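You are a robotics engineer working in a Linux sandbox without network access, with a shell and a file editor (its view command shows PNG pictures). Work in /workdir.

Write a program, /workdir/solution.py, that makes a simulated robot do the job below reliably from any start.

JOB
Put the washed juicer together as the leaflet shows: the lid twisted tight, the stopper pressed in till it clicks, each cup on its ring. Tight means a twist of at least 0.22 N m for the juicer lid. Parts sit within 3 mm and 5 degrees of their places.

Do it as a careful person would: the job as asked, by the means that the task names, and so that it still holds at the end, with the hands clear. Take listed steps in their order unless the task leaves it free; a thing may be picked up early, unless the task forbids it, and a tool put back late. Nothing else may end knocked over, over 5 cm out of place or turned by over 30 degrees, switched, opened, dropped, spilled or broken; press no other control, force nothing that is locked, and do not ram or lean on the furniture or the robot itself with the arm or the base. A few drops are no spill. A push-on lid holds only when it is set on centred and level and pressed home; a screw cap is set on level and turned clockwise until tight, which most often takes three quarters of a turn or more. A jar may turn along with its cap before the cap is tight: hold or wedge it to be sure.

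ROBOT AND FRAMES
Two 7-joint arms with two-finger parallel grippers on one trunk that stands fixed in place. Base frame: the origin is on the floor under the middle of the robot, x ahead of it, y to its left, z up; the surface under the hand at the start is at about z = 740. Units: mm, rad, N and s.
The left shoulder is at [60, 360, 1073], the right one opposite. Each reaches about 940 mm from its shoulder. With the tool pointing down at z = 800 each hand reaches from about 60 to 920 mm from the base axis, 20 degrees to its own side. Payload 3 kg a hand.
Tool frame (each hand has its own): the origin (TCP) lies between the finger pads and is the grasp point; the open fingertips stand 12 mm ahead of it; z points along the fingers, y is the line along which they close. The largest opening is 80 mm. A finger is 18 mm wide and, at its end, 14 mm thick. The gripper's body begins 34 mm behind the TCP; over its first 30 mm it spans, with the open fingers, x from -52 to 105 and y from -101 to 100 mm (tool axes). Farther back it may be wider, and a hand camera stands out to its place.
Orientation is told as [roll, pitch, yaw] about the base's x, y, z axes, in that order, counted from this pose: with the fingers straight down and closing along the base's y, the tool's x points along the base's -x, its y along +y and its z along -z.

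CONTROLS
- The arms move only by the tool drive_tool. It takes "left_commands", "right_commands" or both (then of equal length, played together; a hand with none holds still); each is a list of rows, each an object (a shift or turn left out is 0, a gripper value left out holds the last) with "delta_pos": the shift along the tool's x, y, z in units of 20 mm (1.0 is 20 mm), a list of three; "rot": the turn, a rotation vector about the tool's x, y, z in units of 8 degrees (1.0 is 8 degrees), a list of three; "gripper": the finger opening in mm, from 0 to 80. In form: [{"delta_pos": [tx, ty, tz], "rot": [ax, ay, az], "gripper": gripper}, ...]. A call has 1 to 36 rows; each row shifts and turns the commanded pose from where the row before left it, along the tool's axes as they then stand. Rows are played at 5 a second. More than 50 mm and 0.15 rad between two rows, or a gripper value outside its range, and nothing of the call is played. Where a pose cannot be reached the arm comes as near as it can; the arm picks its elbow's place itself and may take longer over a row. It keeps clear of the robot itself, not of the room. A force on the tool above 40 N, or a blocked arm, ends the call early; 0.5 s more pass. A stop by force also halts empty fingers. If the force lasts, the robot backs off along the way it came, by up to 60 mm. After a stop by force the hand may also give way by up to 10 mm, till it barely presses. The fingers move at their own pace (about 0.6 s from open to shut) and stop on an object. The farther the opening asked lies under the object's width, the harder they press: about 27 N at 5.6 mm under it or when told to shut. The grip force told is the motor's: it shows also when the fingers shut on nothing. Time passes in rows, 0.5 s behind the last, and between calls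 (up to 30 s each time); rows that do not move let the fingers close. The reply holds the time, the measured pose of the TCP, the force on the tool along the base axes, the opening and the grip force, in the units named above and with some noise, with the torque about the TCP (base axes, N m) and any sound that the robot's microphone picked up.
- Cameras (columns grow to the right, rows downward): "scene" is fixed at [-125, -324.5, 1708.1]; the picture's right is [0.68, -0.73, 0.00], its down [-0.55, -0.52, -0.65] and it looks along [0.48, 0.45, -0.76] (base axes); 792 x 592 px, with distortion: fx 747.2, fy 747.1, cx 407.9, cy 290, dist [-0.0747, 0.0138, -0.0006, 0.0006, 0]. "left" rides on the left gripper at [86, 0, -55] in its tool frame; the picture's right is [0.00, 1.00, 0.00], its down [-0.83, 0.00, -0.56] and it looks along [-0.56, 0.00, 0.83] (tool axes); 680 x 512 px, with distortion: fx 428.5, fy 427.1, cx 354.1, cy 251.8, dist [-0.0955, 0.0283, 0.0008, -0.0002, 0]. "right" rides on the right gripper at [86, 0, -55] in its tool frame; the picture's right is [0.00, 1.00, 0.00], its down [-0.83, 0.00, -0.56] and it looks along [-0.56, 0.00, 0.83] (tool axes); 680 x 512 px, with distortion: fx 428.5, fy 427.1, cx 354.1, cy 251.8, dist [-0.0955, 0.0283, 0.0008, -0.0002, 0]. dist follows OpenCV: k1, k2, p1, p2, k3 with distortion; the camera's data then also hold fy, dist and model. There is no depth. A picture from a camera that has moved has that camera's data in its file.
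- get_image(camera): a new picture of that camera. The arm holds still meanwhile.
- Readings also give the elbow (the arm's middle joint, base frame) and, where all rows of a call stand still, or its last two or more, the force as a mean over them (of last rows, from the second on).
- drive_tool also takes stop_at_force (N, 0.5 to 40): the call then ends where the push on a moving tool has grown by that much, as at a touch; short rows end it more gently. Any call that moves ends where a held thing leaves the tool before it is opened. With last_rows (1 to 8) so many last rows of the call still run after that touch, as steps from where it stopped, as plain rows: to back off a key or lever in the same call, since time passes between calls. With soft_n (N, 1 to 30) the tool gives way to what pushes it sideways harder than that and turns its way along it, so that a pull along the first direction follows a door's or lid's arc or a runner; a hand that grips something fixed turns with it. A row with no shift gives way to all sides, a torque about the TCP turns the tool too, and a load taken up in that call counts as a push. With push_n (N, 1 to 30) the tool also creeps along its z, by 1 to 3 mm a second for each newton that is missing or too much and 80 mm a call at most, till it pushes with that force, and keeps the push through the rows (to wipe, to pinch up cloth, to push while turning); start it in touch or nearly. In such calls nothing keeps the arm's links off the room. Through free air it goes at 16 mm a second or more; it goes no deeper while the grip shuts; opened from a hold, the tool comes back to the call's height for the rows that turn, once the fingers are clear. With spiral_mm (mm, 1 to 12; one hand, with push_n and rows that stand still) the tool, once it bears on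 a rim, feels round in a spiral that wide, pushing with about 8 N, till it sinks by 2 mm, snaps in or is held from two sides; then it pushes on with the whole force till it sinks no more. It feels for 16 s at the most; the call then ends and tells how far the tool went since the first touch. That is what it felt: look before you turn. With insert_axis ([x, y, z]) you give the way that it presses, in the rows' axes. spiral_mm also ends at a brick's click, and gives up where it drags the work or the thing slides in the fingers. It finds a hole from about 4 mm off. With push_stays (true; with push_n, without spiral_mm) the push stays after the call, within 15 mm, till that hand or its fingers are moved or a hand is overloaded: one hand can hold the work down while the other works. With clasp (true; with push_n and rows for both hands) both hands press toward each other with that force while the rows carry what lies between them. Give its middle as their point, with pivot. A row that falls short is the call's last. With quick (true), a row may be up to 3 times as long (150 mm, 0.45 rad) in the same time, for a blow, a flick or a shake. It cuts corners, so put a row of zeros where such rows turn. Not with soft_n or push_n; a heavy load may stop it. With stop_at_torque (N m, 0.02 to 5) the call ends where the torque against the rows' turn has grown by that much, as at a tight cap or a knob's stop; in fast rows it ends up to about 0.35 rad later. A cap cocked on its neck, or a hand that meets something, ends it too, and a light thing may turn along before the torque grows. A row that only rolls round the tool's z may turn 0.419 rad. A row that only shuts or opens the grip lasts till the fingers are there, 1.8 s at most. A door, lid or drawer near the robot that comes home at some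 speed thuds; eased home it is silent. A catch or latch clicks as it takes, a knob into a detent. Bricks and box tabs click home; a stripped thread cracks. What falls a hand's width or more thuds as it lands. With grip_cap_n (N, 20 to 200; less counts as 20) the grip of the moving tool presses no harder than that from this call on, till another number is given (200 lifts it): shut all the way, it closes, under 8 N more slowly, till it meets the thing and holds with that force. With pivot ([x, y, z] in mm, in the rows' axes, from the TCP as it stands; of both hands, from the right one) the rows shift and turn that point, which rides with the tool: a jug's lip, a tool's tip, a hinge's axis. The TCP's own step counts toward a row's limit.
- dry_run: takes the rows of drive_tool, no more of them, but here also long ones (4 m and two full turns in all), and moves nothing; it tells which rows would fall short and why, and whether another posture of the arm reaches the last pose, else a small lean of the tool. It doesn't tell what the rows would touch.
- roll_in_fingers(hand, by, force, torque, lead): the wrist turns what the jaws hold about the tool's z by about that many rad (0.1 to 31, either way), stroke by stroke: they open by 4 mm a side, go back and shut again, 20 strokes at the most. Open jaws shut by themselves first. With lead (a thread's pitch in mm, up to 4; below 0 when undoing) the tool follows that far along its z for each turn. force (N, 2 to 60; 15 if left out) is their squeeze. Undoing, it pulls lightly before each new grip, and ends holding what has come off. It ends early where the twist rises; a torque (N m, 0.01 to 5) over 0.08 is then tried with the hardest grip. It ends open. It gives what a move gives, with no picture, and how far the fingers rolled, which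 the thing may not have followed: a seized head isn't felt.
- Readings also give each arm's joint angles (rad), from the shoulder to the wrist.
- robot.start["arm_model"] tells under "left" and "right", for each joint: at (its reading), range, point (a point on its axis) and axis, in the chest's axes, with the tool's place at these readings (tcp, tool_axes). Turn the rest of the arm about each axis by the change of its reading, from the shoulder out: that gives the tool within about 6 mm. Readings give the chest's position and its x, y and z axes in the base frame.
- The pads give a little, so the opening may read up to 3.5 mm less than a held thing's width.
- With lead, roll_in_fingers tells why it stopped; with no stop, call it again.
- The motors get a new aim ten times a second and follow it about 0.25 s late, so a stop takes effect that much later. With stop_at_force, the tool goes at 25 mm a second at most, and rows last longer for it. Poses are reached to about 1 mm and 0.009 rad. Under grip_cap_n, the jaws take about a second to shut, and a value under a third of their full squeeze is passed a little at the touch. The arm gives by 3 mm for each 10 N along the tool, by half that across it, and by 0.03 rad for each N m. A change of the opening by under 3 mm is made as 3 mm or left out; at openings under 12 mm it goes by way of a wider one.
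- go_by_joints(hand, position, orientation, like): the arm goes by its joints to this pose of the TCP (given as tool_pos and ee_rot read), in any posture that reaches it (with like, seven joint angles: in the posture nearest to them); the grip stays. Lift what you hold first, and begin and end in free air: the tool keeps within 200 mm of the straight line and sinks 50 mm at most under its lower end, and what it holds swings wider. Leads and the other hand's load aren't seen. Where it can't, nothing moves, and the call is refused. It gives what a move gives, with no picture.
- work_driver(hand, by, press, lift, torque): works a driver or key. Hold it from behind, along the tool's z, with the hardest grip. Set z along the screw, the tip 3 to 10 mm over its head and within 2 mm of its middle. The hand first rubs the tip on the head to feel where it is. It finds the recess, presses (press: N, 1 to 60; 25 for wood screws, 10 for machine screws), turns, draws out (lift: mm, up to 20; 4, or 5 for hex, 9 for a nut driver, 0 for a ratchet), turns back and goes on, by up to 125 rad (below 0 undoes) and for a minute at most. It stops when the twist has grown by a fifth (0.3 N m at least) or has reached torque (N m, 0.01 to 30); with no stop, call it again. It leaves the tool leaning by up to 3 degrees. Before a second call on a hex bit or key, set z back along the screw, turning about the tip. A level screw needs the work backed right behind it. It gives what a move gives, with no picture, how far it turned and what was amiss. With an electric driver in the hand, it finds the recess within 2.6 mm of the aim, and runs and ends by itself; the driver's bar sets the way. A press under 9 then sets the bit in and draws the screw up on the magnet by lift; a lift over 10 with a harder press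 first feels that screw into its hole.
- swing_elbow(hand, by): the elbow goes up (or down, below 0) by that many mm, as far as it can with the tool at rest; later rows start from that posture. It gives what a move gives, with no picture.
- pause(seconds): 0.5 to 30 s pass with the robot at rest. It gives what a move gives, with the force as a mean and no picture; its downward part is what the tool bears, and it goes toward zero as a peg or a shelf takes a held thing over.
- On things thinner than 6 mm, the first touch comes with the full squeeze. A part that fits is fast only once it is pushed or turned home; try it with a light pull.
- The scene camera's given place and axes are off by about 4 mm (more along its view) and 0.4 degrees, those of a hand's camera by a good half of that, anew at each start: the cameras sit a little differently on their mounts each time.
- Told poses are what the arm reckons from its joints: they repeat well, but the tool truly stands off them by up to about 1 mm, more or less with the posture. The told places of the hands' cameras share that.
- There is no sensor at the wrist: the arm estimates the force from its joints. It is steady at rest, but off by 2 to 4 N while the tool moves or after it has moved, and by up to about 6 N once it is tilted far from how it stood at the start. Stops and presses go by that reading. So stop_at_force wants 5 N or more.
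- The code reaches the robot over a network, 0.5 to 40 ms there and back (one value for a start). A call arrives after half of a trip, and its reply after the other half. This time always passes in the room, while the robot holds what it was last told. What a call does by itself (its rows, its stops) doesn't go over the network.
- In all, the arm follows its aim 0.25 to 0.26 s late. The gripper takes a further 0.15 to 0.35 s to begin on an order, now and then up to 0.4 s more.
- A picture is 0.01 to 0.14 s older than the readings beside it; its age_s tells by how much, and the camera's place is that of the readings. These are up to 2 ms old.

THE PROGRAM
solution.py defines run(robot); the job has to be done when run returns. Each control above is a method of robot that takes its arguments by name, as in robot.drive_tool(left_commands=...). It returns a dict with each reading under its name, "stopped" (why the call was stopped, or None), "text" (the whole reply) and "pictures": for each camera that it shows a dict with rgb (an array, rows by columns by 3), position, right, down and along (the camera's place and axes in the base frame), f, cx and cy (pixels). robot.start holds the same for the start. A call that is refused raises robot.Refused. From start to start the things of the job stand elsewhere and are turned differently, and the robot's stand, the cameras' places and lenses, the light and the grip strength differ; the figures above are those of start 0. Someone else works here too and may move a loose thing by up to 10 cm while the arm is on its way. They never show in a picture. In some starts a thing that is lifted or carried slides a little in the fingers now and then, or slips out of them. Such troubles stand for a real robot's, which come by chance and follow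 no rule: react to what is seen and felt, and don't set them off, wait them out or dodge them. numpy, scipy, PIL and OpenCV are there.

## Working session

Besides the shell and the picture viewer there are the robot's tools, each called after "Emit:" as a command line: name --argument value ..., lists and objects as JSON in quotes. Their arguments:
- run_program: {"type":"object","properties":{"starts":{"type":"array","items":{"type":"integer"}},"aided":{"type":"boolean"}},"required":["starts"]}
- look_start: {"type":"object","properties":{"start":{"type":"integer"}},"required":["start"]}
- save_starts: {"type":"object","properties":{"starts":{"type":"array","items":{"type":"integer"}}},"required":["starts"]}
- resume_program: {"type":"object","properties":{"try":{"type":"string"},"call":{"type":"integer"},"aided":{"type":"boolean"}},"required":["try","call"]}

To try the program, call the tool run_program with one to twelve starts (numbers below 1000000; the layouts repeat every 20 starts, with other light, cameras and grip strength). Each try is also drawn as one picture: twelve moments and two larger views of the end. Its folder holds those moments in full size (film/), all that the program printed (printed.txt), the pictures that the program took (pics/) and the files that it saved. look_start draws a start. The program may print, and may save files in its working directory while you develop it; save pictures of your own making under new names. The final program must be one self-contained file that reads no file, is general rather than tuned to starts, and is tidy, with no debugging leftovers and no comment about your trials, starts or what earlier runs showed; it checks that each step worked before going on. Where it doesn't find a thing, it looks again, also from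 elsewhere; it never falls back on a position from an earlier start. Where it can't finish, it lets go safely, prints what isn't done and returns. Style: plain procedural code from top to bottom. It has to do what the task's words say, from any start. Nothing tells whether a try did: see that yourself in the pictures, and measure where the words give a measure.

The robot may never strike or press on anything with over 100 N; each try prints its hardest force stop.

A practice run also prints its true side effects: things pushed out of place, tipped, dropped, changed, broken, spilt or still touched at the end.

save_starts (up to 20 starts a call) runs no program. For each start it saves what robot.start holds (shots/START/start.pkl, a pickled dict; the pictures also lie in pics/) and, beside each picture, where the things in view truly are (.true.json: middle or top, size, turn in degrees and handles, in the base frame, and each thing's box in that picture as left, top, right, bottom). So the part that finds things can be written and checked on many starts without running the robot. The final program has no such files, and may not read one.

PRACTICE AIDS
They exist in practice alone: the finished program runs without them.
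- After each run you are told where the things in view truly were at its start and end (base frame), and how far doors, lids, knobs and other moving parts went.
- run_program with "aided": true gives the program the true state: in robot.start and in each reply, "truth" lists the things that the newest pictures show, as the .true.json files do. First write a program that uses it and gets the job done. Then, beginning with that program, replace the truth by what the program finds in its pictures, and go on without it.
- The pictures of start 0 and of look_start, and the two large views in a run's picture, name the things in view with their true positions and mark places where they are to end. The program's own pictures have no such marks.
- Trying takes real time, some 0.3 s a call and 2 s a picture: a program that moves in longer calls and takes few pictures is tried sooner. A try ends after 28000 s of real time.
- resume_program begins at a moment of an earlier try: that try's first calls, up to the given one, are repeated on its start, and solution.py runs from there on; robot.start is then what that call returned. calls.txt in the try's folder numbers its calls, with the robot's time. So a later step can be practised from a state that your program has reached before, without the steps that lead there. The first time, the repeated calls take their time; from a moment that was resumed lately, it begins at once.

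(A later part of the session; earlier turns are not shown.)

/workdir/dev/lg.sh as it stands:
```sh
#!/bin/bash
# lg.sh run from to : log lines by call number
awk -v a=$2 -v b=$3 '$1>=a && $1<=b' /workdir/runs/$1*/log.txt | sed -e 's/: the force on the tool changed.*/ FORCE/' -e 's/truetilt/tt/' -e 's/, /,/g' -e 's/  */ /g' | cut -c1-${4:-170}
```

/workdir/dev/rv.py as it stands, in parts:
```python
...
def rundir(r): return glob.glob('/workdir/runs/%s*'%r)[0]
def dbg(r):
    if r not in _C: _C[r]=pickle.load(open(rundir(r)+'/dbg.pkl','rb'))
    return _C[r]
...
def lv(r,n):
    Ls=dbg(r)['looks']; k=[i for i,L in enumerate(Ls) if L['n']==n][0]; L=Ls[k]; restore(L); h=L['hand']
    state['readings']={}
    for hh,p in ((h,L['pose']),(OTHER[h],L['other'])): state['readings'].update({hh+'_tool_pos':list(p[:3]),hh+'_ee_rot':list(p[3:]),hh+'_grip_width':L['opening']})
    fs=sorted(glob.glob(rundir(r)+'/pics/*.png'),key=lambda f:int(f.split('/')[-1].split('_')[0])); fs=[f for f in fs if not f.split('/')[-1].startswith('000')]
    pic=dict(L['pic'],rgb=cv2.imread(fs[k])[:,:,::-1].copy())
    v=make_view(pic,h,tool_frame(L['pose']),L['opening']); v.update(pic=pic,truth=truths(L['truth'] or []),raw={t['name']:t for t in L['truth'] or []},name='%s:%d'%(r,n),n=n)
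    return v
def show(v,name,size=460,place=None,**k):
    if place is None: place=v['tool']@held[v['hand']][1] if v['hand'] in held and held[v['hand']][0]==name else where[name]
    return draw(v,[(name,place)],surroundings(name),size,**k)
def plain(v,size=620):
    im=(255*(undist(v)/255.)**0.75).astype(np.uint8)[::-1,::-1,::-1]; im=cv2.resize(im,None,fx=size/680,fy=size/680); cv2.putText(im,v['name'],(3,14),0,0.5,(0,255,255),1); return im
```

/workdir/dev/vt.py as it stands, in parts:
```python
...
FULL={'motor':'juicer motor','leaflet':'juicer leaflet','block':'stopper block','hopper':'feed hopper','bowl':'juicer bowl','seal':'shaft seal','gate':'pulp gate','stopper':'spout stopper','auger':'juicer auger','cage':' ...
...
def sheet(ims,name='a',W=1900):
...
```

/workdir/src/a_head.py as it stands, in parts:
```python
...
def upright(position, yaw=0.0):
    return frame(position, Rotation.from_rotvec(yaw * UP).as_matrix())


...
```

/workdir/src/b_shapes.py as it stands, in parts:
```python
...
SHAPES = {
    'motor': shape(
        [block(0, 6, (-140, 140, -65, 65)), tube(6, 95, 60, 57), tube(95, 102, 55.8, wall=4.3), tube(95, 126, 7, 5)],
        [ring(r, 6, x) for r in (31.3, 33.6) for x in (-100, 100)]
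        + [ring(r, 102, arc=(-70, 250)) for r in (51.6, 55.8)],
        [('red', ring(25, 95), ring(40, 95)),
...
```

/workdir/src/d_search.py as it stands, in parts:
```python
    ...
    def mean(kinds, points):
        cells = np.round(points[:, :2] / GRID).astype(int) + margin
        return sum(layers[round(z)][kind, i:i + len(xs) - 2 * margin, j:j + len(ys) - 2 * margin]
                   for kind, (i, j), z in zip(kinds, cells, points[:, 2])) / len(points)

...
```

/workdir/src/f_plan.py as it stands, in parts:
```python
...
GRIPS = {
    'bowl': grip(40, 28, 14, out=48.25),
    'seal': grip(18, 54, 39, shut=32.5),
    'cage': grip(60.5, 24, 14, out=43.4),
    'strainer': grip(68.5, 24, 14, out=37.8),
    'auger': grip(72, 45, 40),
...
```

```bash
cd /workdir && dev/lg.sh 017_start28 232 305 150
```

```text
 232 310.1 . r 1 [656.5,96.1,973.2] [0.2,-0.3,2.9] F [1.1,0.1,0.9] Tz 0.0 w 49.7 39.9 j3 0.204 
 233 311.4 . r 4 [656.7,96.5,964.9] [-0.1,-0.1,3.2] F [0.4,-0.1,0.2] Tz 0.03 w 49.7 40.4 j3 0.202 
 234 312.9 . r 5 [657.1,96.9,960.1] [0.2,-0.1,3.2] F [-0.2,1.7,0.1] Tz 0.03 w 49.7 39.7 j3 0.202 stopped in row 5 (right hand) FORCE
 235 314.0 . r 3 [657.1,96.9,960.1] [0.2,-0.1,3.1] F [0.0,1.5,0.2] Tz 0.02 w 49.7 40.1 j3 0.202 stopped in row 3 (right hand) FORCE
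 235 314.0 screw_lid right
 236 315.7 . r 6 [657.2,97.1,959.6] [0.2,-0.1,-16.8] F [-1.1,-0.9,5.3] Tz 0.08 w 49.7 40.1 j3 0.141 
 237 317.4 . r 6 [657.4,96.9,958.9] [0.2,-0.1,-37.1] F [-1.2,-1.6,3.5] Tz 0.02 w 49.7 40.1 j3 0.082 
 238 318.9 . r 1 [657.1,96.9,958.8] [0.3,-0.2,-37.1] F [0.8,-0.7,-0.4] Tz -0.01 w 69.7 0.1 j3 0.082 
 239 319.9 . r 2 [658.1,95.8,956.8] [0.2,0.3,3.5] F [0.6,-0.7,1.9] Tz -0.04 w 69.7 0.1 j3 0.197 
 240 321.5 . r 1 [657.6,96.5,956.9] [0.2,0.2,3.1] F [0.5,-0.2,1.6] Tz -0.01 w 49.7 40.2 j3 0.195 
 241 323.2 . r 6 [658.1,96.6,956.4] [0.0,0.2,-17.2] F [-0.3,0.8,3.6] Tz -0.04 w 49.7 40.4 j3 0.134 
 242 324.9 . r 6 [657.6,96.5,956.0] [0.0,0.2,-37.1] F [1.4,-2.0,5.8] Tz 0.14 w 49.7 39.3 j3 0.075 
 243 326.4 . r 1 [657.6,96.5,955.9] [0.0,0.2,-37.2] F [2.0,-1.7,1.0] Tz 0.11 w 69.7 0.0 j3 0.075 
 244 327.5 . r 2 [657.6,96.1,953.4] [-0.1,0.3,3.0] F [0.6,-1.6,1.1] Tz -0.03 w 69.7 0.0 j3 0.187 
 245 329.1 . r 1 [657.3,96.5,953.3] [0.0,0.3,3.1] F [0.1,-1.6,-0.2] Tz -0.05 w 49.0 39.9 j3 0.187 
 246 331.2 . r 6 [657.2,96.7,952.7] [-0.1,0.2,-16.9] F [-1.7,-2.2,2.7] Tz 0.06 w 49.0 39.8 j3 0.127 
 247 332.9 . r 6 [657.0,96.5,952.2] [-0.1,0.2,-37.2] F [-0.4,-1.4,5.9] Tz 0.09 w 49.0 40.3 j3 0.066 
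 248 334.5 . r 1 [657.0,96.5,952.2] [-0.1,0.2,-37.2] F [1.3,-0.8,1.3] Tz 0.05 w 70.2 0.0 j3 0.066 
 249 335.4 . r 2 [657.3,96.5,949.2] [0.3,0.2,3.3] F [1.5,0.7,1.7] Tz -0.03 w 70.2 0.0 j3 0.182 
 250 337.0 . r 1 [657.3,96.6,948.5] [-0.1,0.3,3.1] F [2.4,-0.6,0.9] Tz -0.07 w 49.2 39.7 j3 0.178 
 251 338.7 . r 6 [657.5,96.8,948.1] [-0.1,0.3,-17.0] F [1.5,0.0,5.0] Tz 0.05 w 49.2 40.1 j3 0.12 
 252 340.4 . r 6 [657.5,96.5,947.7] [-0.1,0.3,-37.0] F [-1.1,-1.2,3.5] Tz 0.16 w 49.2 40.5 j3 0.061 
 253 341.6 . r 1 [657.3,96.5,945.5] [-0.1,0.3,-37.5] F [-0.8,-0.4,1.4] Tz 0.07 w 70.2 0.1 j3 0.059 
 254 342.5 . r 2 [657.0,97.0,945.7] [-0.2,0.2,3.6] F [0.9,-1.2,0.9] Tz -0.12 w 70.2 0.0 j3 0.173 
 255 344.1 . r 1 [657.3,96.8,945.7] [-0.2,0.2,3.3] F [1.5,-0.6,0.3] Tz -0.18 w 49.7 39.9 j3 0.171 
 256 345.8 . r 6 [657.3,96.5,945.4] [-0.2,0.2,-6.4] F [1.8,-0.6,1.3] Tz -0.07 w 49.7 40.1 j3 0.143 stopped in row 4 (right hand): the torque grew by t
 257 346.9 . r 3 [657.3,96.6,945.4] [-0.2,0.2,-7.5] F [2.5,-0.7,0.7] Tz 0.01 w 49.7 40.1 j3 0.14 
 258 348.1 . r 3 [657.2,96.4,945.4] [-0.2,0.2,-8.7] F [2.7,-0.8,-0.7] Tz 0.28 w 49.7 40.1 j3 0.136 
 259 349.2 . r 3 [657.2,96.3,945.4] [-0.2,0.2,-10.1] F [3.3,-1.8,0.1] Tz 0.28 w 49.7 39.9 j3 0.133 
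 260 350.3 . r 3 [657.2,96.4,945.4] [-0.3,0.2,-11.8] F [0.9,-4.7,1.0] Tz 0.32 w 49.7 40.5 j3 0.127 
 261 351.4 . r 3 [657.2,96.3,945.3] [-0.3,0.2,-13.2] F [1.9,-2.3,-0.2] Tz 0.35 w 49.7 39.9 j3 0.124 
 262 352.5 . r 3 [657.1,96.2,945.3] [-0.2,0.2,-14.6] F [2.2,-1.6,0.5] Tz 0.36 w 49.7 40.1 j3 0.119 
 263 353.7 . r 6 [657.8,96.0,945.2] [0.0,0.2,-20.6] F [0.2,-1.6,0.8] Tz -0.01 w 49.7 39.9 j3 0.101 stopped in row 4 (right hand): the torque grew by t
 264 354.8 . r 3 [657.8,96.4,945.3] [-0.1,0.3,-22.0] F [-0.2,-1.2,1.6] Tz 0.05 w 49.7 40.5 j3 0.098 
 265 355.9 . r 3 [658.1,95.7,945.3] [0.0,0.2,-22.8] F [0.1,-3.3,1.4] Tz 0.49 w 49.7 40.1 j3 0.096 
 266 357.0 . r 3 [657.7,95.6,945.3] [-0.1,0.2,-23.6] F [0.0,-2.3,1.4] Tz 1.02 w 49.7 39.8 j3 0.093 
 267 357.7 . r 1 [657.6,95.5,945.3] [0.0,0.2,-23.6] F [0.5,-1.5,1.3] Tz 0.65 w 49.7 40.1 j3 0.093 
 267 357.7 let_go right
 268 358.8 . r 1 [657.6,95.6,945.3] [0.0,0.2,-24.2] F [0.8,-0.1,1.1] Tz 0.05 w 69.7 0.1 j3 0.091 
 269 362.8 . r 6 [657.4,96.2,1030.0] [0.0,0.2,-24.1] F [0.3,-0.8,-0.2] Tz -0.13 w 69.7 0.1 j3 0.093 
 269 362.8 check_seated right lid
 270 362.8 fit bowl q 0.51 moved [-0.8,-0.9,-0.1] yaw -4.1 tilt 0.0 ERR [0.6,-1.2,-0.1] yaw -0.1 tt 0 age 0
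 270 362.8 fit lid q 0.63 moved [-0.4,1.2,0.2] yaw 0.0 tilt 0.3 ERR [-0.7,-0.8,0.7] yaw 0.0 tt 0 age 0
 270 362.8 ===== put_on gate cpu 90
 270 362.8 take gate ('right',-15,0,0)
 271 364.5 . r 1 [657.4,96.2,1030.3] [0.0,0.2,-24.1] F [0.5,-0.5,-0.1] Tz -0.14 w 47.6 0.1 j3 0.093 
 271 364.5 travel right
 273 370.3 . r 26 [418.2,168.3,847.6] [0.2,-14.8,103.7] F [0.7,-1.2,-0.3] Tz 0.06 w 47.6 0.0 j3 0.49 
 274 370.3 fit gate q 0.75 moved [-0.2,0.0,-0.4] yaw -0.4 tilt 0.0 ERR [-0.8,0.7,-0.4] yaw 0.5 tt 0 age 0
 275 372.2 . r 3 [417.7,174.8,818.8] [0.2,-14.8,103.7] F [1.4,-0.6,0.5] Tz 0.07 w 47.6 0.1 j3 0.456 
 276 374.7 . r 10 [414.1,187.5,774.6] [-0.2,-15.1,103.2] F [1.4,-1.7,0.9] Tz 0.06 w 47.6 0.0 j3 0.401 
 277 374.7 fit gate q 0.76 moved [0.4,1.5,-1.1] yaw 0.2 tilt 0.0 ERR [-0.4,2.2,-1.1] yaw 0.6 tt 0 age 0
 278 375.6 . r 1 [414.9,188.0,774.8] [-0.1,-15.1,103.7] F [0.6,-1.6,0.4] Tz 0.05 w 47.6 0.1 j3 0.405 
 279 376.3 . r 1 [414.7,188.2,774.8] [0.3,-14.8,103.6] F [1.0,-1.9,0.1] Tz 0.02 w 47.6 0.0 j3 0.407 
 280 377.8 . r 2 [414.5,188.2,774.7] [0.3,-14.8,103.6] F [1.0,-1.8,0.1] Tz 0.02 w 24.6 40.2 j3 0.407 
 281 378.9 . r 3 [414.2,187.8,805.7] [-0.1,-15.1,103.7] F [0.8,-0.4,0.1] Tz 0.01 w 24.6 40.2 j3 0.436 
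 281 378.9 travel right
 283 382.9 . r 17 [654.4,11.8,932.8] [0.0,-15.2,88.8] F [-0.1,-0.4,1.0] Tz 0.09 w 24.6 40.6 j3 0.433 
 283 382.9 line_up right gate
 284 382.9 fit gate q 0.83 moved [-0.2,3.2,-1.5] yaw 0.3 tilt 0.6 ERR [0.5,5.0,-1.4] yaw 1.1 tt 1 age 0
 284 382.9 fit bowl q 0.52 moved [-0.6,0.8,0.3] yaw 0.5 tilt 0.0 ERR [0.0,-0.4,0.3] yaw 0.4 tt 0 age 0
 285 384.0 . r 1 [654.2,10.7,933.6] [-0.1,-14.4,89.4] F [0.1,0.2,0.5] Tz 0.07 w 24.6 39.9 j3 0.428 
 286 384.7 . r 1 [654.9,10.3,934.7] [0.2,-14.6,88.9] F [0.6,0.3,1.5] Tz 0.1 w 24.6 39.7 j3 0.429 
 287 386.4 . r 6 [653.5,9.6,905.5] [-0.2,-15.0,89.1] F [0.7,-0.4,0.8] Tz 0.07 w 24.6 39.7 j3 0.422 
 287 386.4 lower right gate
 287 386.4 line_up right gate
 288 386.4 fit gate q 0.75 moved [-0.2,-2.1,0.5] yaw -0.1 tilt 0.4 ERR [0.4,2.9,-1.2] yaw 1.2 tt 0 age 0
 288 386.4 fit bowl q 0.56 moved [-0.6,0.2,0.1] yaw 0.1 tilt 0.0 ERR [-0.6,-0.2,0.1] yaw 0.5 tt 0 age 0
 289 387.5 . r 1 [654.6,12.4,906.2] [-0.2,-15.0,89.6] F [0.5,0.2,0.6] Tz 0.03 w 24.6 39.4 j3 0.422 
 290 388.2 . r 1 [654.5,12.7,905.1] [0.2,-15.3,89.4] F [0.1,1.0,0.2] Tz 0.04 w 24.6 39.9 j3 0.428 
 291 389.6 . r 3 [653.9,11.7,899.3] [0.1,-15.5,89.2] F [0.4,1.7,2.3] Tz 0.0 w 24.6 40.0 j3 0.426 stopped in row 3 (right hand) FORCE
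 292 390.7 . r 8 [653.8,11.5,899.3] [0.1,-15.5,89.2] F [-0.3,0.9,1.8] Tz -0.07 w 24.6 40.2 j3 0.426 stopped in row 3 (right hand) FORCE
 293 391.8 . r 8 [654.4,11.5,899.3] [0.1,-15.5,89.2] F [-0.9,0.5,2.6] Tz -0.07 w 24.6 40.1 j3 0.426 stopped in row 3 (right hand) FORCE
 294 392.5 . r 1 [653.8,11.7,905.3] [0.1,-15.5,89.2] F [0.0,0.2,-0.3] Tz 0.04 w 24.6 39.8 j3 0.429 
 294 392.5 line_up right gate
 295 392.5 fit gate q 0.79 moved [0.7,-0.5,0.2] yaw -0.3 tilt 0.1 ERR [0.3,2.7,-1.1] yaw 0.1 tt 1 age 0
 295 392.5 fit bowl q 0.57 moved [-0.1,-0.1,0.0] yaw 0.7 tilt 0.0 ERR [-0.7,-1.3,0.0] yaw 0.2 tt 0 age 0
 296 393.6 . r 1 [654.5,13.1,905.6] [-0.3,-15.2,90.3] F [0.3,0.2,0.5] Tz 0.06 w 24.6 39.9 j3 0.429 
 297 394.3 . r 1 [654.6,13.0,905.6] [0.1,-15.6,90.2] F [0.4,0.0,0.5] Tz 0.08 w 24.6 39.9 j3 0.435 
 298 395.9 . r 4 [655.3,12.2,901.8] [0.2,-15.1,90.7] F [-0.4,-0.3,3.0] Tz -0.05 w 24.6 39.8 j3 0.431 stopped in row 4 (right hand) FORCE
 299 396.6 . r 1 [654.5,11.4,905.0] [0.3,-15.1,90.6] F [0.0,-1.7,0.5] Tz -0.14 w 24.6 39.9 j3 0.433 
 299 396.6 line_up right gate
 300 396.6 fit gate q 0.73 moved [-0.0,-0.2,-2.5] yaw 0.2 tilt 0.5 ERR [0.9,2.9,-0.9] yaw -0.2 tt 1 age 0
 300 396.6 fit bowl q 0.57 moved [-0.5,0.5,0.2] yaw 1.0 tilt 0.0 ERR [-0.2,-0.9,0.2] yaw 1.2 tt 0 age 0
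 301 397.7 . r 1 [655.4,13.6,907.3] [0.0,-14.8,90.8] F [1.1,-1.5,0.7] Tz -0.03 w 24.6 39.7 j3 0.428 
 302 398.4 . r 1 [655.2,12.7,907.4] [0.0,-14.8,91.3] F [1.3,-1.6,0.2] Tz 0.01 w 24.6 39.6 j3 0.431 
 303 400.0 . r 4 [655.4,12.6,901.7] [0.0,-14.8,91.3] F [1.3,-0.8,1.5] Tz 0.09 w 24.6 40.3 j3 0.428 stopped in row 4 (right hand) FORCE
 304 401.1 . r 8 [655.3,12.3,901.7] [0.0,-14.8,91.3] F [0.4,-0.1,3.3] Tz 0.08 w 24.6 40.3 j3 0.428 stopped in row 3 (right hand) FORCE
 305 402.6 . r 8 [656.1,12.8,900.4] [-0.2,-14.6,90.7] F [0.7,-0.1,3.8] Tz -0.08 w 24.6 39.8 j3 0.422 stopped in row 5 (right hand) FORCE
```

```bash
cd /workdir/dev && export OMP_NUM_THREADS=1 OPENBLAS_NUM_THREADS=1 && cat > t10.py <<'E'
from rv import *
ims=[]
for n in (274,277,284,288):
    v=lv('017_start28',n)
    print(v['raw']['pulp gate'])
    ims+=[plain(v,600)] if n in (284,288) else []
    ims+=[show(v,'gate',450,v['truth']['gate'])]
sheet(ims)
E
python t10.py; cd ..; dev/lg.sh 017_start23 269 300 150 | grep -E 'fit|FORCE'
```

```text
{'name': 'pulp gate', 'centre': [415.0, 186.0, 756.0], 'size': [10.0, 27.0, 32.0], 'yaw': -77.0, 'tilt': 0, 'foot_top_z': [740.0, 772.0]}
{'name': 'pulp gate', 'centre': [415.0, 186.0, 756.0], 'size': [10.0, 27.0, 32.0], 'yaw': -77.0, 'tilt': 0, 'foot_top_z': [740.0, 772.0]}
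{'name': 'pulp gate', 'centre': [654.0, 10.0, 914.0], 'size': [10.0, 27.0, 32.0], 'yaw': -92.0, 'tilt': 1, 'foot_top_z': [898.0, 931.0]}
{'name': 'pulp gate', 'centre': [653.0, 8.0, 887.0], 'size': [10.0, 27.0, 32.0], 'yaw': -92.0, 'tilt': 0, 'foot_top_z': [871.0, 903.0]}
 269 378.6 fit bowl q 0.44 moved [0.5,-0.6,-0.3] yaw -3.5 tilt 0.0 ERR [1.1,-1.0,-0.3] yaw 0.1 tt 0 age 0
 269 378.6 fit lid q 0.60 moved [-0.4,1.5,-0.2] yaw 0.0 tilt 0.4 ERR [-0.3,-0.4,0.3] yaw 0.0 tt 0 age 0
 273 384.6 fit gate q 0.68 moved [0.4,-0.5,-0.7] yaw -0.2 tilt 0.0 ERR [0.5,-0.1,-0.7] yaw 0.2 tt 0 age 0
 276 388.9 fit gate q 0.69 moved [2.1,0.8,-1.0] yaw -0.8 tilt 0.0 ERR [2.6,0.7,-1.0] yaw -0.6 tt 0 age 0
 283 396.7 fit gate q 0.84 moved [0.5,4.2,-3.9] yaw 0.9 tilt 0.9 ERR [0.7,6.9,-2.1] yaw 0.3 tt 0 age 0
 283 396.7 fit bowl q 0.49 moved [-0.0,0.8,0.1] yaw 0.4 tilt 0.0 ERR [1.0,-0.3,0.1] yaw 0.4 tt 0 age 0
 287 400.4 fit gate q 0.74 moved [0.2,-1.9,0.5] yaw 0.3 tilt 0.1 ERR [0.3,4.5,-1.9] yaw 0.7 tt 0 age 0
 287 400.4 fit bowl q 0.57 moved [-0.5,-0.5,0.4] yaw 0.0 tilt 0.0 ERR [0.5,-0.8,0.4] yaw 0.4 tt 0 age 0
 290 403.9 . r 4 [516.8,-39.0,901.0] [0.0,-14.7,88.5] F [-0.6,0.8,1.6] Tz 0.06 w 24.4 43.4 j3 0.733 stopped in row 4 (right hand) FORCE
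 291 405.0 . r 8 [516.7,-39.1,901.0] [-0.1,-14.7,88.5] F [-0.6,0.7,1.7] Tz -0.05 w 24.4 43.2 j3 0.733 stopped in row 3 (right hand) FORCE
 292 406.1 . r 8 [516.7,-39.4,901.0] [0.0,-14.7,88.5] F [-0.8,-0.3,0.3] Tz 0.11 w 24.4 43.0 j3 0.733 stopped in row 3 (right hand) FORCE
 294 406.9 fit gate q 0.74 moved [-0.0,-0.2,0.1] yaw 0.2 tilt 0.2 ERR [0.8,5.4,-1.7] yaw 0.8 tt 0 age 0
 294 406.9 fit bowl q 0.59 moved [0.3,0.2,0.3] yaw -0.0 tilt 0.0 ERR [0.8,-0.6,0.3] yaw 0.4 tt 0 age 0
 297 410.3 . r 4 [516.5,-38.6,901.0] [-0.6,-14.5,88.2] F [-1.8,-1.1,2.0] Tz -0.06 w 24.4 43.5 j3 0.724 stopped in row 4 (right hand) FORCE
 298 411.5 . r 8 [516.5,-38.8,900.9] [-0.6,-14.5,88.2] F [-2.5,-0.6,2.6] Tz 0.22 w 24.4 42.9 j3 0.724 stopped in row 3 (right hand) FORCE
 299 412.6 . r 8 [516.6,-39.4,900.9] [-0.5,-14.5,88.2] F [-1.9,-0.9,3.7] Tz -0.06 w 24.4 42.9 j3 0.726 stopped in row 3 (right hand) FORCE
```

View /workdir/pics/a.png

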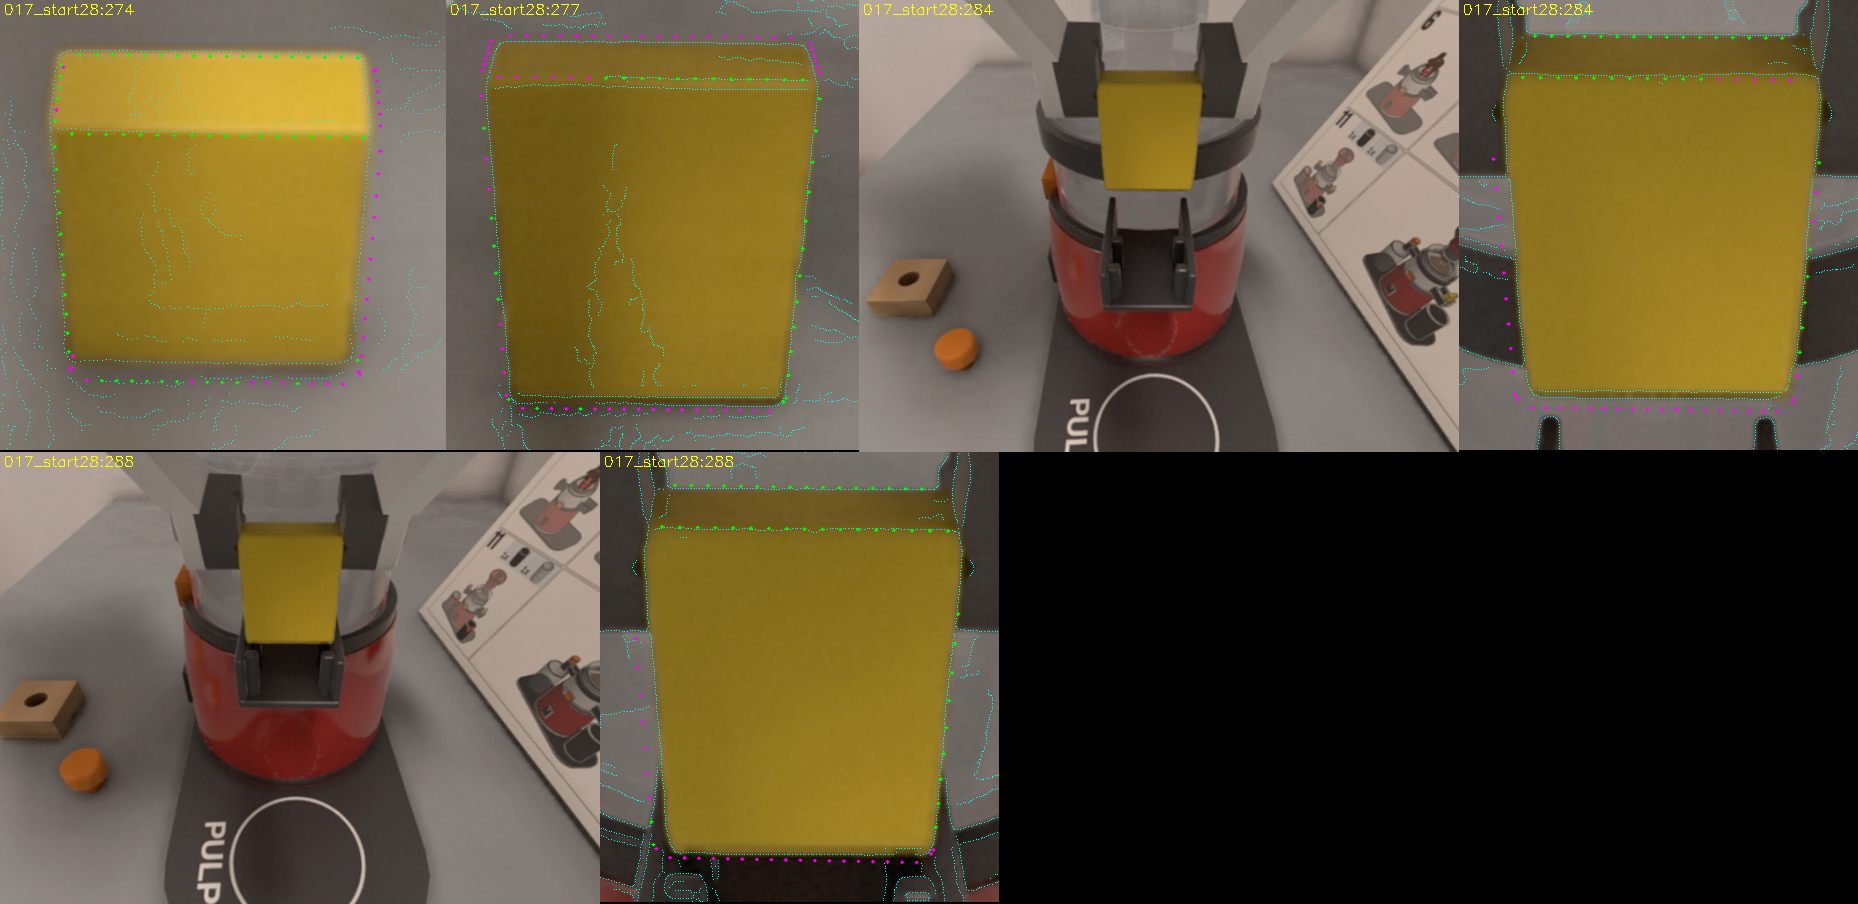

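```bash
cd /workdir/dev && export OMP_NUM_THREADS=1 OPENBLAS_NUM_THREADS=1 && cat > bias.py <<'E'
"""bias of close fits, in (ahead, side, up) of the hand"""
from rv import *
import re
runs=sys.argv[1].split(','); only=sys.argv[2:]
D={}
for r in [os.path.basename(d) for x in runs for d in glob.glob('/workdir/runs/%s*'%x)]:
    if not os.path.exists(rundir(r)+'/dbg.pkl'): continue
    L={l['n']:l for l in dbg(r)['looks']}
    for ln in open(rundir(r)+'/log.txt'):
        m=re.match(r'\s*(\d+)\s+\S+\s+fit ([a-z ]+) q (\S+) moved .* ERR (\[.*\]) yaw (\S+) truetilt (\d+) age 0',ln)
        if not m or int(m[1]) not in L: continue
        l=L[int(m[1])]; n=m[2]; e=np.array(eval(m[4]))@upright([0,0,0],l['pose'][5])[:3,:3]
        if only and n not in only: continue
        if l['hand'] in l['held'] and l['held'][l['hand']][0]==n: kind='load'
        elif n in l['state']['built']: kind='base'
        elif n in l['where'] and l['where'][n][2,3]>743: kind='seated'
        elif n in l['where']: kind='near' if l['pose'][2]-740-GRIPS[n]['z']<15 else 'far'
        else: continue
        if np.linalg.norm(e)<10: D.setdefault((n,kind),[]).append([*e,float(m[5]),float(m[3])])
for k in sorted(D):
    a=np.array(D[k]); print('%-10s %-6s n%3d mean'%(*k,len(a)),a.mean(0)[:4].round(1),'sd',a.std(0)[:4].round(1),'max',abs(a[:,:3]).max(0).round(1),'q min %.2f med %.2f'%(a[:,4].min(),np.median(a[:,4])))
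E
python bias.py 017
```

```text
auger      far    n  3 mean [-1.2  0.5 -0.4  0. ] sd [0.6 0.  0.  0. ] max [1.9 0.5 0.5] q min 0.50 med 0.54
auger      load   n  6 mean [-1.   0.5 -1.2  0. ] sd [0.7 0.5 0.4 0. ] max [2.2 1.5 1.7] q min 0.42 med 0.46
auger      near   n  3 mean [-0.9  0.2 -1.2  0. ] sd [0.6 0.2 0.1 0. ] max [1.6 0.5 1.3] q min 0.46 med 0.51
auger      seated n  3 mean [-1.4  0.3 -0.1  0. ] sd [0.3 0.4 0.  0. ] max [1.8 0.8 0.2] q min 0.62 med 0.62
bowl       base   n 60 mean [-0.7 -0.2 -0.   0.2] sd [1.2 0.6 0.4 0.5] max [3.1 1.6 1.2] q min 0.44 med 0.57
bowl       far    n  4 mean [-0.5  0.2 -0.2 -0.2] sd [0.2 0.5 0.7 0.2] max [0.9 0.9 1.1] q min 0.56 med 0.58
bowl       load   n  6 mean [ 0.   0.3 -1.1 -0.3] sd [1.7 0.3 0.7 1. ] max [2.6 0.8 2.1] q min 0.41 med 0.54
bowl       near   n  3 mean [ 0.3 -0.2 -1.1 -0.9] sd [0.6 0.5 0.8 0.8] max [1.2 0.9 2.2] q min 0.54 med 0.55
bowl       seated n  3 mean [-0.2 -0.  -0.5 -0.1] sd [0.6 0.3 0.5 0.4] max [0.7 0.5 1.2] q min 0.37 med 0.60
cage       far    n  3 mean [-0.4  0.4  0.4  0. ] sd [0.8 0.4 0.2 0. ] max [1.4 0.8 0.7] q min 0.49 med 0.69
cage       load   n  6 mean [-0.4  0.7 -0.4  0. ] sd [0.4 0.3 0.6 0. ] max [1.1 1.1 1. ] q min 0.42 med 0.43
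cage       near   n  3 mean [-0.5  0.5  0.6  0. ] sd [0.9 0.4 0.4 0. ] max [1.7 1.1 1.2] q min 0.40 med 0.41
cage       seated n  3 mean [-0.3  0.4 -0.3  0. ] sd [0.7 0.3 0.4 0. ] max [1.3 0.7 0.9] q min 0.53 med 0.68
gate       far    n  7 mean [ 1.  -0.1 -0.7  0.1] sd [0.6 0.6 0.2 0.4] max [1.8 1.  1.1] q min 0.67 med 0.68
gate       load   n 35 mean [ 3.6 -0.4 -1.5  1. ] sd [1.1 0.4 0.9 0.6] max [6.9 1.3 6.1] q min 0.68 med 0.75
gate       near   n  5 mean [ 2.5 -0.2 -1.  -0.1] sd [1.2 0.4 0.4 0.5] max [3.7 0.7 1.7] q min 0.69 med 0.76
lid        far    n  3 mean [ 0.4 -0.3  0.3  0. ] sd [0.1 0.5 0.6 0. ] max [0.5 1.1 1.1] q min 0.61 med 0.62
lid        load   n  7 mean [ 0.  -0.5 -0.4  0. ] sd [0.3 0.4 0.3 0. ] max [0.5 1.1 0.9] q min 0.62 med 0.65
lid        near   n  3 mean [ 0.1 -0.4  0.4  0. ] sd [0.1 0.4 0.4 0. ] max [0.3 0.9 1. ] q min 0.71 med 0.73
lid        seated n  2 mean [-0.2 -0.8  0.5  0. ] sd [0.1 0.3 0.2 0. ] max [0.3 1.  0.7] q min 0.60 med 0.61
motor      base   n 27 mean [-0.3  0.3  0.5 -0.2] sd [0.3 0.6 0.3 0.1] max [0.8 1.1 1.4] q min 0.22 med 0.61
seal       far    n  3 mean [-0.8 -0.1  0.4  0. ] sd [0.6 0.2 0.2 0. ] max [1.6 0.3 0.6] q min 0.73 med 0.76
seal       load   n  6 mean [-0.3  0.3 -0.7  0. ] sd [1.  0.5 0.5 0. ] max [1.8 0.9 1.4] q min 0.37 med 0.39
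seal       near   n  3 mean [-1.9 -0.1  0.1  0. ] sd [1.3 0.2 0.4 0. ] max [3.7 0.4 0.6] q min 0.67 med 0.69
seal       seated n  3 mean [-1.8 -0.1  0.1  0. ] sd [0.7 0.5 0.2 0. ] max [2.7 0.6 0.3] q min 0.68 med 0.70
strainer   far    n  4 mean [-0.7  0.3  0.4  0. ] sd [0.5 0.4 0.2 0. ] max [1.6 0.7 0.6] q min 0.43 med 0.77
strainer   load   n  7 mean [-0.9  0.2 -0.2  0. ] sd [0.3 0.4 0.4 0. ] max [1.1 0.9 0.6] q min 0.60 med 0.65
strainer   near   n  4 mean [-0.7  0.3  0.1  0. ] sd [0.7 0.6 0.4 0. ] max [1.8 1.1 0.7] q min 0.63 med 0.65
strainer   seated n  3 mean [-0.5  0.2 -0.   0. ] sd [0.5 0.3 0.3 0. ] max [1.2 0.7 0.4] q min 0.59 med 0.68
```

```bash
cd /workdir && dev/lg.sh 017_start21 159 175 200; dev/lg.sh 017_start21 57 75 200 | grep -v ' \. '; dev/lg.sh 017_start23 330 345 250
```

```text
 159 214.6 fit bowl q 0.58 moved [-0.8,-0.3,0.4] yaw -0.6 tilt 0.0 ERR [-0.5,-0.5,0.4] yaw -0.3 tt 0 age 0
 159 214.6 fit cage q 0.53 moved [0.9,0.4,-0.8] yaw 0.0 tilt 0.3 ERR [-0.0,0.7,-0.3] yaw 0.0 tt 0 age 0
 159 214.6 ===== put_on strainer cpu 80
 159 214.6 take strainer ('left',0,-1,0)
 160 216.3 . l 1 [528.2,65.4,974.4] [0.4,0.8,-8.7] F [0.2,-0.4,-0.4] Tz -0.11 w 24.1 0.1 j3 0.613 
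 160 216.3 travel left
 162 219.7 . l 14 [482.2,370.6,883.3] [0.0,0.3,59.9] F [-0.3,-0.9,-0.8] Tz -0.13 w 24.1 0.1 j3 0.328 
 163 219.7 fit strainer q 0.76 moved [-0.3,-0.6,0.3] yaw 0.0 tilt 0.0 ERR [-0.9,-0.4,0.1] yaw 0.0 tt 0 age 0
 164 221.7 . l 2 [482.1,370.3,853.7] [0.2,-0.1,59.8] F [-0.1,0.2,0.4] Tz -0.14 w 24.1 0.1 j3 0.312 
 165 224.2 . l 10 [482.0,370.8,808.2] [0.2,-0.1,60.3] F [0.8,-0.8,0.6] Tz -0.11 w 24.1 0.0 j3 0.286 
 166 224.2 fit strainer q 0.67 moved [0.1,0.1,0.3] yaw 0.0 tilt 0.0 ERR [-0.8,-0.4,0.1] yaw 0.0 tt 0 age 0
 167 225.7 . l 2 [481.9,371.2,808.4] [0.2,-0.1,60.3] F [0.7,0.3,0.6] Tz -0.11 w 3.0 39.7 j3 0.288 
 168 226.9 . l 3 [482.6,371.3,839.4] [-0.2,0.3,60.3] F [2.6,0.3,1.0] Tz -0.14 w 0.0 0.1 j3 0.358 
 169 228.9 !!! take the strainer is not in the left hand
 169 228.9 recover
 170 229.2 . l 5 [481.6,370.8,838.7] [-0.1,0.4,60.3] F [0.6,0.4,-0.4] Tz -0.16 w 0.0 29.9 j3 0.358 stopped in row 1 (left hand): the held thing left the tool; the commanded pose is now the measured on
 170 229.2 find strainer
 171 230.6 . l 1 [481.6,370.8,838.7] [-0.1,0.4,60.3] F [0.8,0.5,-0.6] Tz -0.13 w 79.9 0.1 j3 0.358 
 171 230.6 travel left
 173 235.0 . l 19 [435.2,402.0,940.1] [0.1,22.0,-44.9] F [-0.6,-0.6,-0.1] Tz -0.18 w 79.9 0.1 j3 0.267 
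 174 235.0 travel left
 58 89.4 fit bowl q 0.56 moved [-0.3,0.5,-0.6] yaw 0.0 tilt 0.0 ERR [-0.6,0.1,-0.6] yaw 0.1 tt 0 age 0
 61 93.9 fit bowl q 0.04 moved [2.1,-1.8,-0.0] yaw -0.0 tilt 0.0 ERR [-19.6,75.4,-0.0] yaw -2.9 tt 0 age 0
 61 93.9 !!! take the bowl is not where it was
 61 93.9 recover
 62 97.0 find bowl
 63 98.6 travel left
 66 101.3 travel left
 69 103.9 travel left
 72 106.4 search bowl q 0.65 [713.6,333.8] ERR [0.8,-0.3,-1.0] yaw -0.7 tt 0 age 0
 72 106.4 take bowl ('left',0,-1,90)
 73 109.7 travel left
 330 442.1 . r 2 [517.1,-37.6,906.6] [-0.7,-14.5,90.1] F [-0.8,-1.3,0.7] Tz -0.03 w 24.4 42.9 j3 0.74 
 330 442.1 line_up right gate
 331 442.1 fit gate q 0.74 moved [-0.0,0.0,-0.1] yaw 0.0 tilt 0.1 ERR [1.3,4.3,-2.1] yaw 1.9 tt 1 age 0
 331 442.1 fit bowl q 0.56 moved [0.4,-0.2,0.2] yaw -0.6 tilt 0.0 ERR [0.9,-0.4,0.2] yaw 0.2 tt 0 age 0
 332 443.2 . r 1 [517.8,-39.2,908.1] [-0.7,-14.5,89.2] F [-0.9,-1.2,0.6] Tz -0.04 w 24.4 42.9 j3 0.738 
 333 444.0 . r 1 [517.7,-39.3,908.1] [-0.7,-14.5,89.3] F [-0.7,-1.4,0.8] Tz -0.08 w 24.4 43.3 j3 0.74 
 334 445.5 . r 4 [517.8,-39.1,901.1] [-0.7,-14.5,89.3] F [-0.8,-0.6,3.2] Tz 0.06 w 24.4 43.0 j3 0.726 stopped in row 4 (right hand) FORCE
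 335 446.6 . r 8 [518.0,-39.7,901.0] [-0.9,-15.1,89.3] F [-1.1,0.5,2.9] Tz 0.02 w 24.4 43.6 j3 0.733 stopped in row 3 (right hand) FORCE
 336 447.8 . r 8 [517.9,-40.2,901.0] [-0.9,-15.0,89.3] F [-1.1,-0.6,4.6] Tz 0.02 w 24.4 42.9 j3 0.733 stopped in row 3 (right hand) FORCE
 337 448.7 . r 1 [517.5,-38.7,906.9] [-1.0,-15.0,89.4] F [-1.2,-1.7,-0.3] Tz -0.05 w 24.4 43.0 j3 0.744 
 337 448.7 !!! lower the gate does not go on to its seat
 337 448.7 recover
 338 451.6 . r 5 [518.2,-39.3,967.1] [-0.7,-14.6,89.8] F [-1.5,-2.3,-1.0] Tz 0.07 w 24.4 42.3 j3 0.82 
 338 451.6 set_aside right
 338 451.6 travel right
 340 455.6 . r 23 [354.7,-70.7,966.6] [-0.9,-14.4,214.6] F [1.1,2.0,0.9] Tz 0.09 w 0.0 28.9 j3 0.967 heard: thud | stopped in row 17 (right hand): the held thing left the tool; the commanded pose is now the measured one
 341 457.7 !!! travel the gate is not in the right hand
 341 457.7 !!! set_aside the gate is not in the right hand
 341 457.7 !!! recover the gate is not in the right hand
 341 457.7 recover
 342 460.6 . r 5 [354.5,-70.4,1026.4] [-0.9,-14.5,214.6] F [-0.5,1.6,-0.8] Tz 0.14 w 0.0 29.0 j3 0.874 
 342 460.6 find gate
 343 462.2 . r 1 [354.5,-70.4,1026.3] [-0.9,-14.5,214.6] F [-0.7,1.8,-0.8] Tz 0.15 w 79.9 0.0 j3 0.874 
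 343 462.2 travel right
 345 470.0 . r 36 [340.7,-58.3,1019.6] [-0.1,20.1,-30.8] F [0.4,-0.7,0.1] Tz 0.13 w 79.9 0.1 j3 1.203 
```

```bash
cd /workdir && cat > dev/slips.py <<'E'
"""true place of the load in the tool, at each look; and odd grip readings"""
from rv import *
import re
for r in sorted(os.path.basename(d) for x in sys.argv[1].split(',') for d in glob.glob('/workdir/runs/%s*'%x)):
    if not os.path.exists(rundir(r)+'/dbg.pkl'): continue
    last=None; out=[]
    for l in dbg(r)['looks']:
        if l['hand'] in l['held'] and l['truth']:
            n=l['held'][l['hand']][0]; t={t['name']:t for t in l['truth']}.get(FULL[n])
            if t:
                dz=l['pose'][2]-(t['centre'][2]-SHAPES[n]['height']/2)-GRIPS[n]['z']
                if last is None or last[0]!=n or abs(last[1]-dz)>1.5 or abs(last[2]-t['tilt'])>1:
                    if abs(dz)>1.6 or t['tilt']>2: out.append('%s@%d dz %.1f tilt %d;'%(n,l['n'],dz,t['tilt']))
                    last=(n,dz,t['tilt'])
    print(r,*out)
    for ln in open(rundir(r)+'/log.txt'):
        if 'left the tool' in ln or 'is not in the' in ln and ' take ' in ln or 'thud' in ln or 'crack' in ln: print('   ',re.sub(r'F \[.*?\] Tz \S+|j3 \S+|; the commanded.*','',ln.strip())[:170])
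E
cd dev; python slips.py 016,017
```

```text
016_start20
016_start28
    87  127.7 !!! take the seal is not in the left hand
017_start21 lid@300 dz -14.1 tilt 1;
    107  150.8      . l 2 [335.4, -110.9, 757.8] [-0.2, 0.1, 0.4]  w 32.2 0.0  stopped in row 2 (left hand): the held thing left the tool
    169  228.9 !!! take the strainer is not in the left hand
    170  229.2      . l 5 [481.6, 370.8, 838.7] [-0.1, 0.4, 60.3]  w 0.0 29.9  stopped in row 1 (left hand): the held thing left the tool
017_start23 seal@105 dz -1.6 tilt 4;
    340  455.6      . r 23 [354.7, -70.7, 966.6] [-0.9, -14.4, 214.6]  w 0.0 28.9  heard: thud | stopped in row 17 (right hand): the held thing left the tool
017_start28 gate@300 dz 2.0 tilt 1;
    107  150.3      . l 2 [477.0, 174.5, 758.2] [0.0, 0.0, -45.0]  w 32.7 1.6  stopped in row 2 (left hand): the held thing left the tool
```

```bash
cd /workdir && dev/lg.sh 017_start21 103 116 200; dev/lg.sh 017_start28 103 112 200; dev/lg.sh 017_start23 94 106 200; dev/lg.sh 017_start23 350 381 200 | grep -v ' \. \|travel'
```

```text
 103 147.0 . l 10 [335.9,-111.6,757.6] [0.1,-0.3,0.3] F [0.4,-0.6,0.2] Tz -0.05 w 53.6 0.0 j3 0.431 
 104 147.0 fit seal q 0.70 moved [-0.8,-0.0,0.6] yaw 0.0 tilt 0.0 ERR [-1.3,-0.2,0.6] yaw 0.0 tt 0 age 0
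 105 147.8 . l 1 [334.0,-111.1,757.8] [-0.2,0.1,-0.2] F [-0.4,-0.3,-0.1] Tz -0.04 w 53.6 0.1 j3 0.44 
 106 148.6 . l 1 [335.5,-110.9,757.9] [-0.2,0.1,-0.1] F [-0.2,0.0,-0.6] Tz -0.06 w 53.6 0.1 j3 0.44 
 107 150.8 . l 2 [335.4,-110.9,757.8] [-0.2,0.1,0.4] F [0.2,-0.7,-0.5] Tz -0.06 w 32.2 0.0 j3 0.438 stopped in row 2 (left hand): the held thing left the tool; the commanded pose is now the measured o
 109 153.9 . l 3 [335.1,-110.6,788.0] [0.2,-0.1,-0.1] F [-0.4,-0.4,-0.9] Tz -0.18 w 33.3 5.2 j3 0.489 
 109 153.9 travel left
 111 157.3 . l 13 [535.2,108.2,917.8] [0.1,0.0,-8.0] F [-0.6,0.3,0.3] Tz -0.06 w 33.3 5.1 j3 0.572 
 111 157.3 line_up left seal
 112 157.3 fit seal q 0.37 moved [1.0,0.1,-0.0] yaw 0.0 tilt 0.3 ERR [-0.5,0.1,-0.0] yaw 0.0 tt 0 age 0
 112 157.3 fit motor q 0.56 moved [0.2,0.1,0.4] yaw -0.0 tilt 0.0 ERR [-0.2,-0.2,0.4] yaw -0.3 tt 0 age 0
 113 158.3 . l 1 [535.2,108.3,917.7] [-0.4,0.0,-8.5] F [-0.3,-1.8,-0.1] Tz -0.12 w 33.3 5.8 j3 0.576 
 114 159.1 . l 1 [535.6,107.4,918.4] [0.1,0.0,-8.5] F [-0.6,-0.6,-0.6] Tz -0.04 w 33.3 5.1 j3 0.572 
 115 160.8 . l 6 [536.4,107.8,888.9] [-0.4,-0.5,-8.5] F [0.1,-1.2,-0.9] Tz -0.05 w 33.3 5.1 j3 0.541 
 115 160.8 lower left seal
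 115 160.8 line_up left seal
 116 160.8 fit seal q 0.39 moved [0.7,0.1,-0.4] yaw -0.0 tilt 0.2 ERR [0.5,0.7,-0.3] yaw 0.0 tt 1 age 0
 116 160.8 fit motor q 0.59 moved [0.0,-0.0,0.4] yaw 0.0 tilt 0.0 ERR [-0.2,-0.2,0.4] yaw -0.3 tt 0 age 0
 103 147.1 . l 9 [477.3,172.5,757.6] [-0.3,-0.3,-45.0] F [1.0,1.3,1.2] Tz -0.12 w 53.8 0.1 j3 0.415 
 104 147.1 fit seal q 0.67 moved [-1.4,1.5,-0.3] yaw 0.0 tilt 0.0 ERR [-2.5,2.7,-0.3] yaw 0.0 tt 0 age 0
 105 148.0 . l 1 [477.0,174.3,758.3] [0.0,0.1,-45.0] F [1.6,1.0,0.1] Tz -0.1 w 53.8 0.0 j3 0.414 
 106 148.7 . l 1 [477.1,174.5,758.3] [0.0,0.0,-45.0] F [1.4,0.8,0.1] Tz -0.1 w 53.8 0.1 j3 0.414 
 107 150.3 . l 2 [477.0,174.5,758.2] [0.0,0.0,-45.0] F [1.3,0.7,0.1] Tz -0.12 w 32.7 1.6 j3 0.414 stopped in row 2 (left hand): the held thing left the tool; the commanded pose is now the measured one
 108 151.4 . l 3 [476.7,175.2,787.8] [0.0,0.0,-44.9] F [0.6,1.3,-0.5] Tz -0.08 w 33.4 4.4 j3 0.51 
 108 151.4 travel left
 110 154.3 . l 12 [654.1,96.8,918.2] [0.0,0.3,1.4] F [0.0,2.2,0.4] Tz -0.21 w 33.4 4.1 j3 0.595 
 110 154.3 line_up left seal
 111 154.3 fit seal q 0.37 moved [1.7,1.0,0.2] yaw 0.0 tilt 0.3 ERR [-1.8,0.6,-0.8] yaw 0.0 tt 0 age 0
 111 154.3 fit motor q 0.58 moved [-0.5,-0.6,0.5] yaw -0.2 tilt 0.0 ERR [-0.6,0.4,0.5] yaw -0.4 tt 0 age 0
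 112 155.4 . l 1 [654.3,97.5,918.2] [-0.1,0.2,1.8] F [0.0,1.1,-0.1] Tz -0.17 w 33.4 4.2 j3 0.593 
 94 144.9 . r 26 [317.7,68.4,831.8] [-0.1,-0.1,-0.1] F [-1.4,-0.3,0.3] Tz 0.06 w 54.0 0.0 j3 0.499 
 95 144.9 fit seal q 0.76 moved [-0.2,-0.4,0.4] yaw 0.0 tilt 0.0 ERR [-0.4,-0.3,0.4] yaw 0.0 tt 0 age 0
 96 146.8 . r 2 [316.8,68.8,803.7] [-0.1,-0.1,-0.1] F [-1.8,0.3,0.8] Tz 0.05 w 54.0 0.1 j3 0.436 
 97 149.4 . r 10 [316.6,69.2,757.7] [0.1,0.4,0.4] F [-0.7,0.4,-0.4] Tz 0.03 w 54.0 0.0 j3 0.344 
 98 149.4 fit seal q 0.69 moved [-0.4,-0.1,0.1] yaw 0.0 tilt 0.0 ERR [-0.8,-0.4,0.1] yaw 0.0 tt 0 age 0
 99 150.3 . r 1 [316.2,68.0,757.5] [-0.1,-0.1,-0.1] F [0.1,1.1,-0.3] Tz 0.05 w 54.0 0.0 j3 0.332 
 100 151.1 . r 1 [316.4,68.8,758.4] [-0.1,-0.1,-0.1] F [-0.4,0.8,-0.5] Tz -0.05 w 54.0 0.1 j3 0.333 
 101 152.4 . r 2 [316.4,68.8,758.3] [-0.1,-0.1,-0.1] F [-0.5,1.1,-0.2] Tz -0.06 w 33.3 5.6 j3 0.333 
 102 153.7 . r 3 [315.7,68.7,787.7] [-0.1,-0.1,-0.1] F [-0.4,1.8,-1.1] Tz 0.03 w 33.3 5.0 j3 0.394 
 102 153.7 travel right
 104 156.4 . r 11 [517.7,46.1,918.4] [0.2,0.2,1.8] F [-1.6,0.9,0.2] Tz 0.04 w 33.3 5.5 j3 0.483 
 104 156.4 line_up right seal
 105 156.4 fit seal q 0.44 moved [1.4,-0.0,0.5] yaw -0.0 tilt 0.4 ERR [0.8,-0.0,-1.4] yaw 0.0 tt 4 age 0
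 105 156.4 fit motor q 0.62 moved [0.9,-0.4,0.1] yaw 0.1 tilt 0.0 ERR [0.4,-0.0,0.1] yaw 0.0 tt 0 age 0
 106 157.7 . r 1 [517.0,47.3,918.2] [0.7,-0.2,2.2] F [-1.1,0.6,-0.1] Tz 0.1 w 33.3 6.3 j3 0.485 
 353 477.0 search gate q 0.69 [372.5,-66.5] ERR [-0.5,0.5,-0.4] yaw 0.1 tt 0 age 0
 353 477.0 move_on_table gate
 353 477.0 take gate ('right',10,0,0)
 357 480.9 fit gate q 0.67 moved [0.4,-0.1,-0.7] yaw -0.7 tilt 0.0 ERR [-0.1,0.4,-1.1] yaw -0.6 tt 0 age 0
 360 485.4 fit gate q 0.73 moved [0.2,0.0,-1.4] yaw -0.0 tilt 0.0 ERR [0.1,0.5,-1.7] yaw -0.6 tt 0 age 0
 362 488.6 set_aside right
 365 491.4 fit gate q 0.83 moved [4.5,1.3,-5.8] yaw 0.1 tilt 1.9 ERR [5.2,2.6,-6.1] yaw -0.2 tt 1 age 0
 367 495.3 let_go right
 370 498.8 fit gate q 0.43 moved [5.3,5.6,-0.1] yaw 0.7 tilt 0.0 ERR [-6.7,-0.9,10.9] yaw -0.4 tt 90 age 0
 370 498.8 take gate ('right',-15,0,0)
 374 507.0 fit gate q 0.31 moved [15.8,10.5,0.4] yaw -0.5 tilt 0.0 ERR [9.1,9.6,11.4] yaw -0.9 tt 90 age 0
 377 511.3 fit gate q 0.08 moved [-0.4,-2.7,-0.2] yaw 0.1 tilt 0.0 ERR [8.7,6.9,10.8] yaw -0.8 tt 90 age 0
 377 511.3 !!! take the gate is not where it was
 377 511.3 ===== park left cpu 92
 377 511.3 ===== park right cpu 93
```

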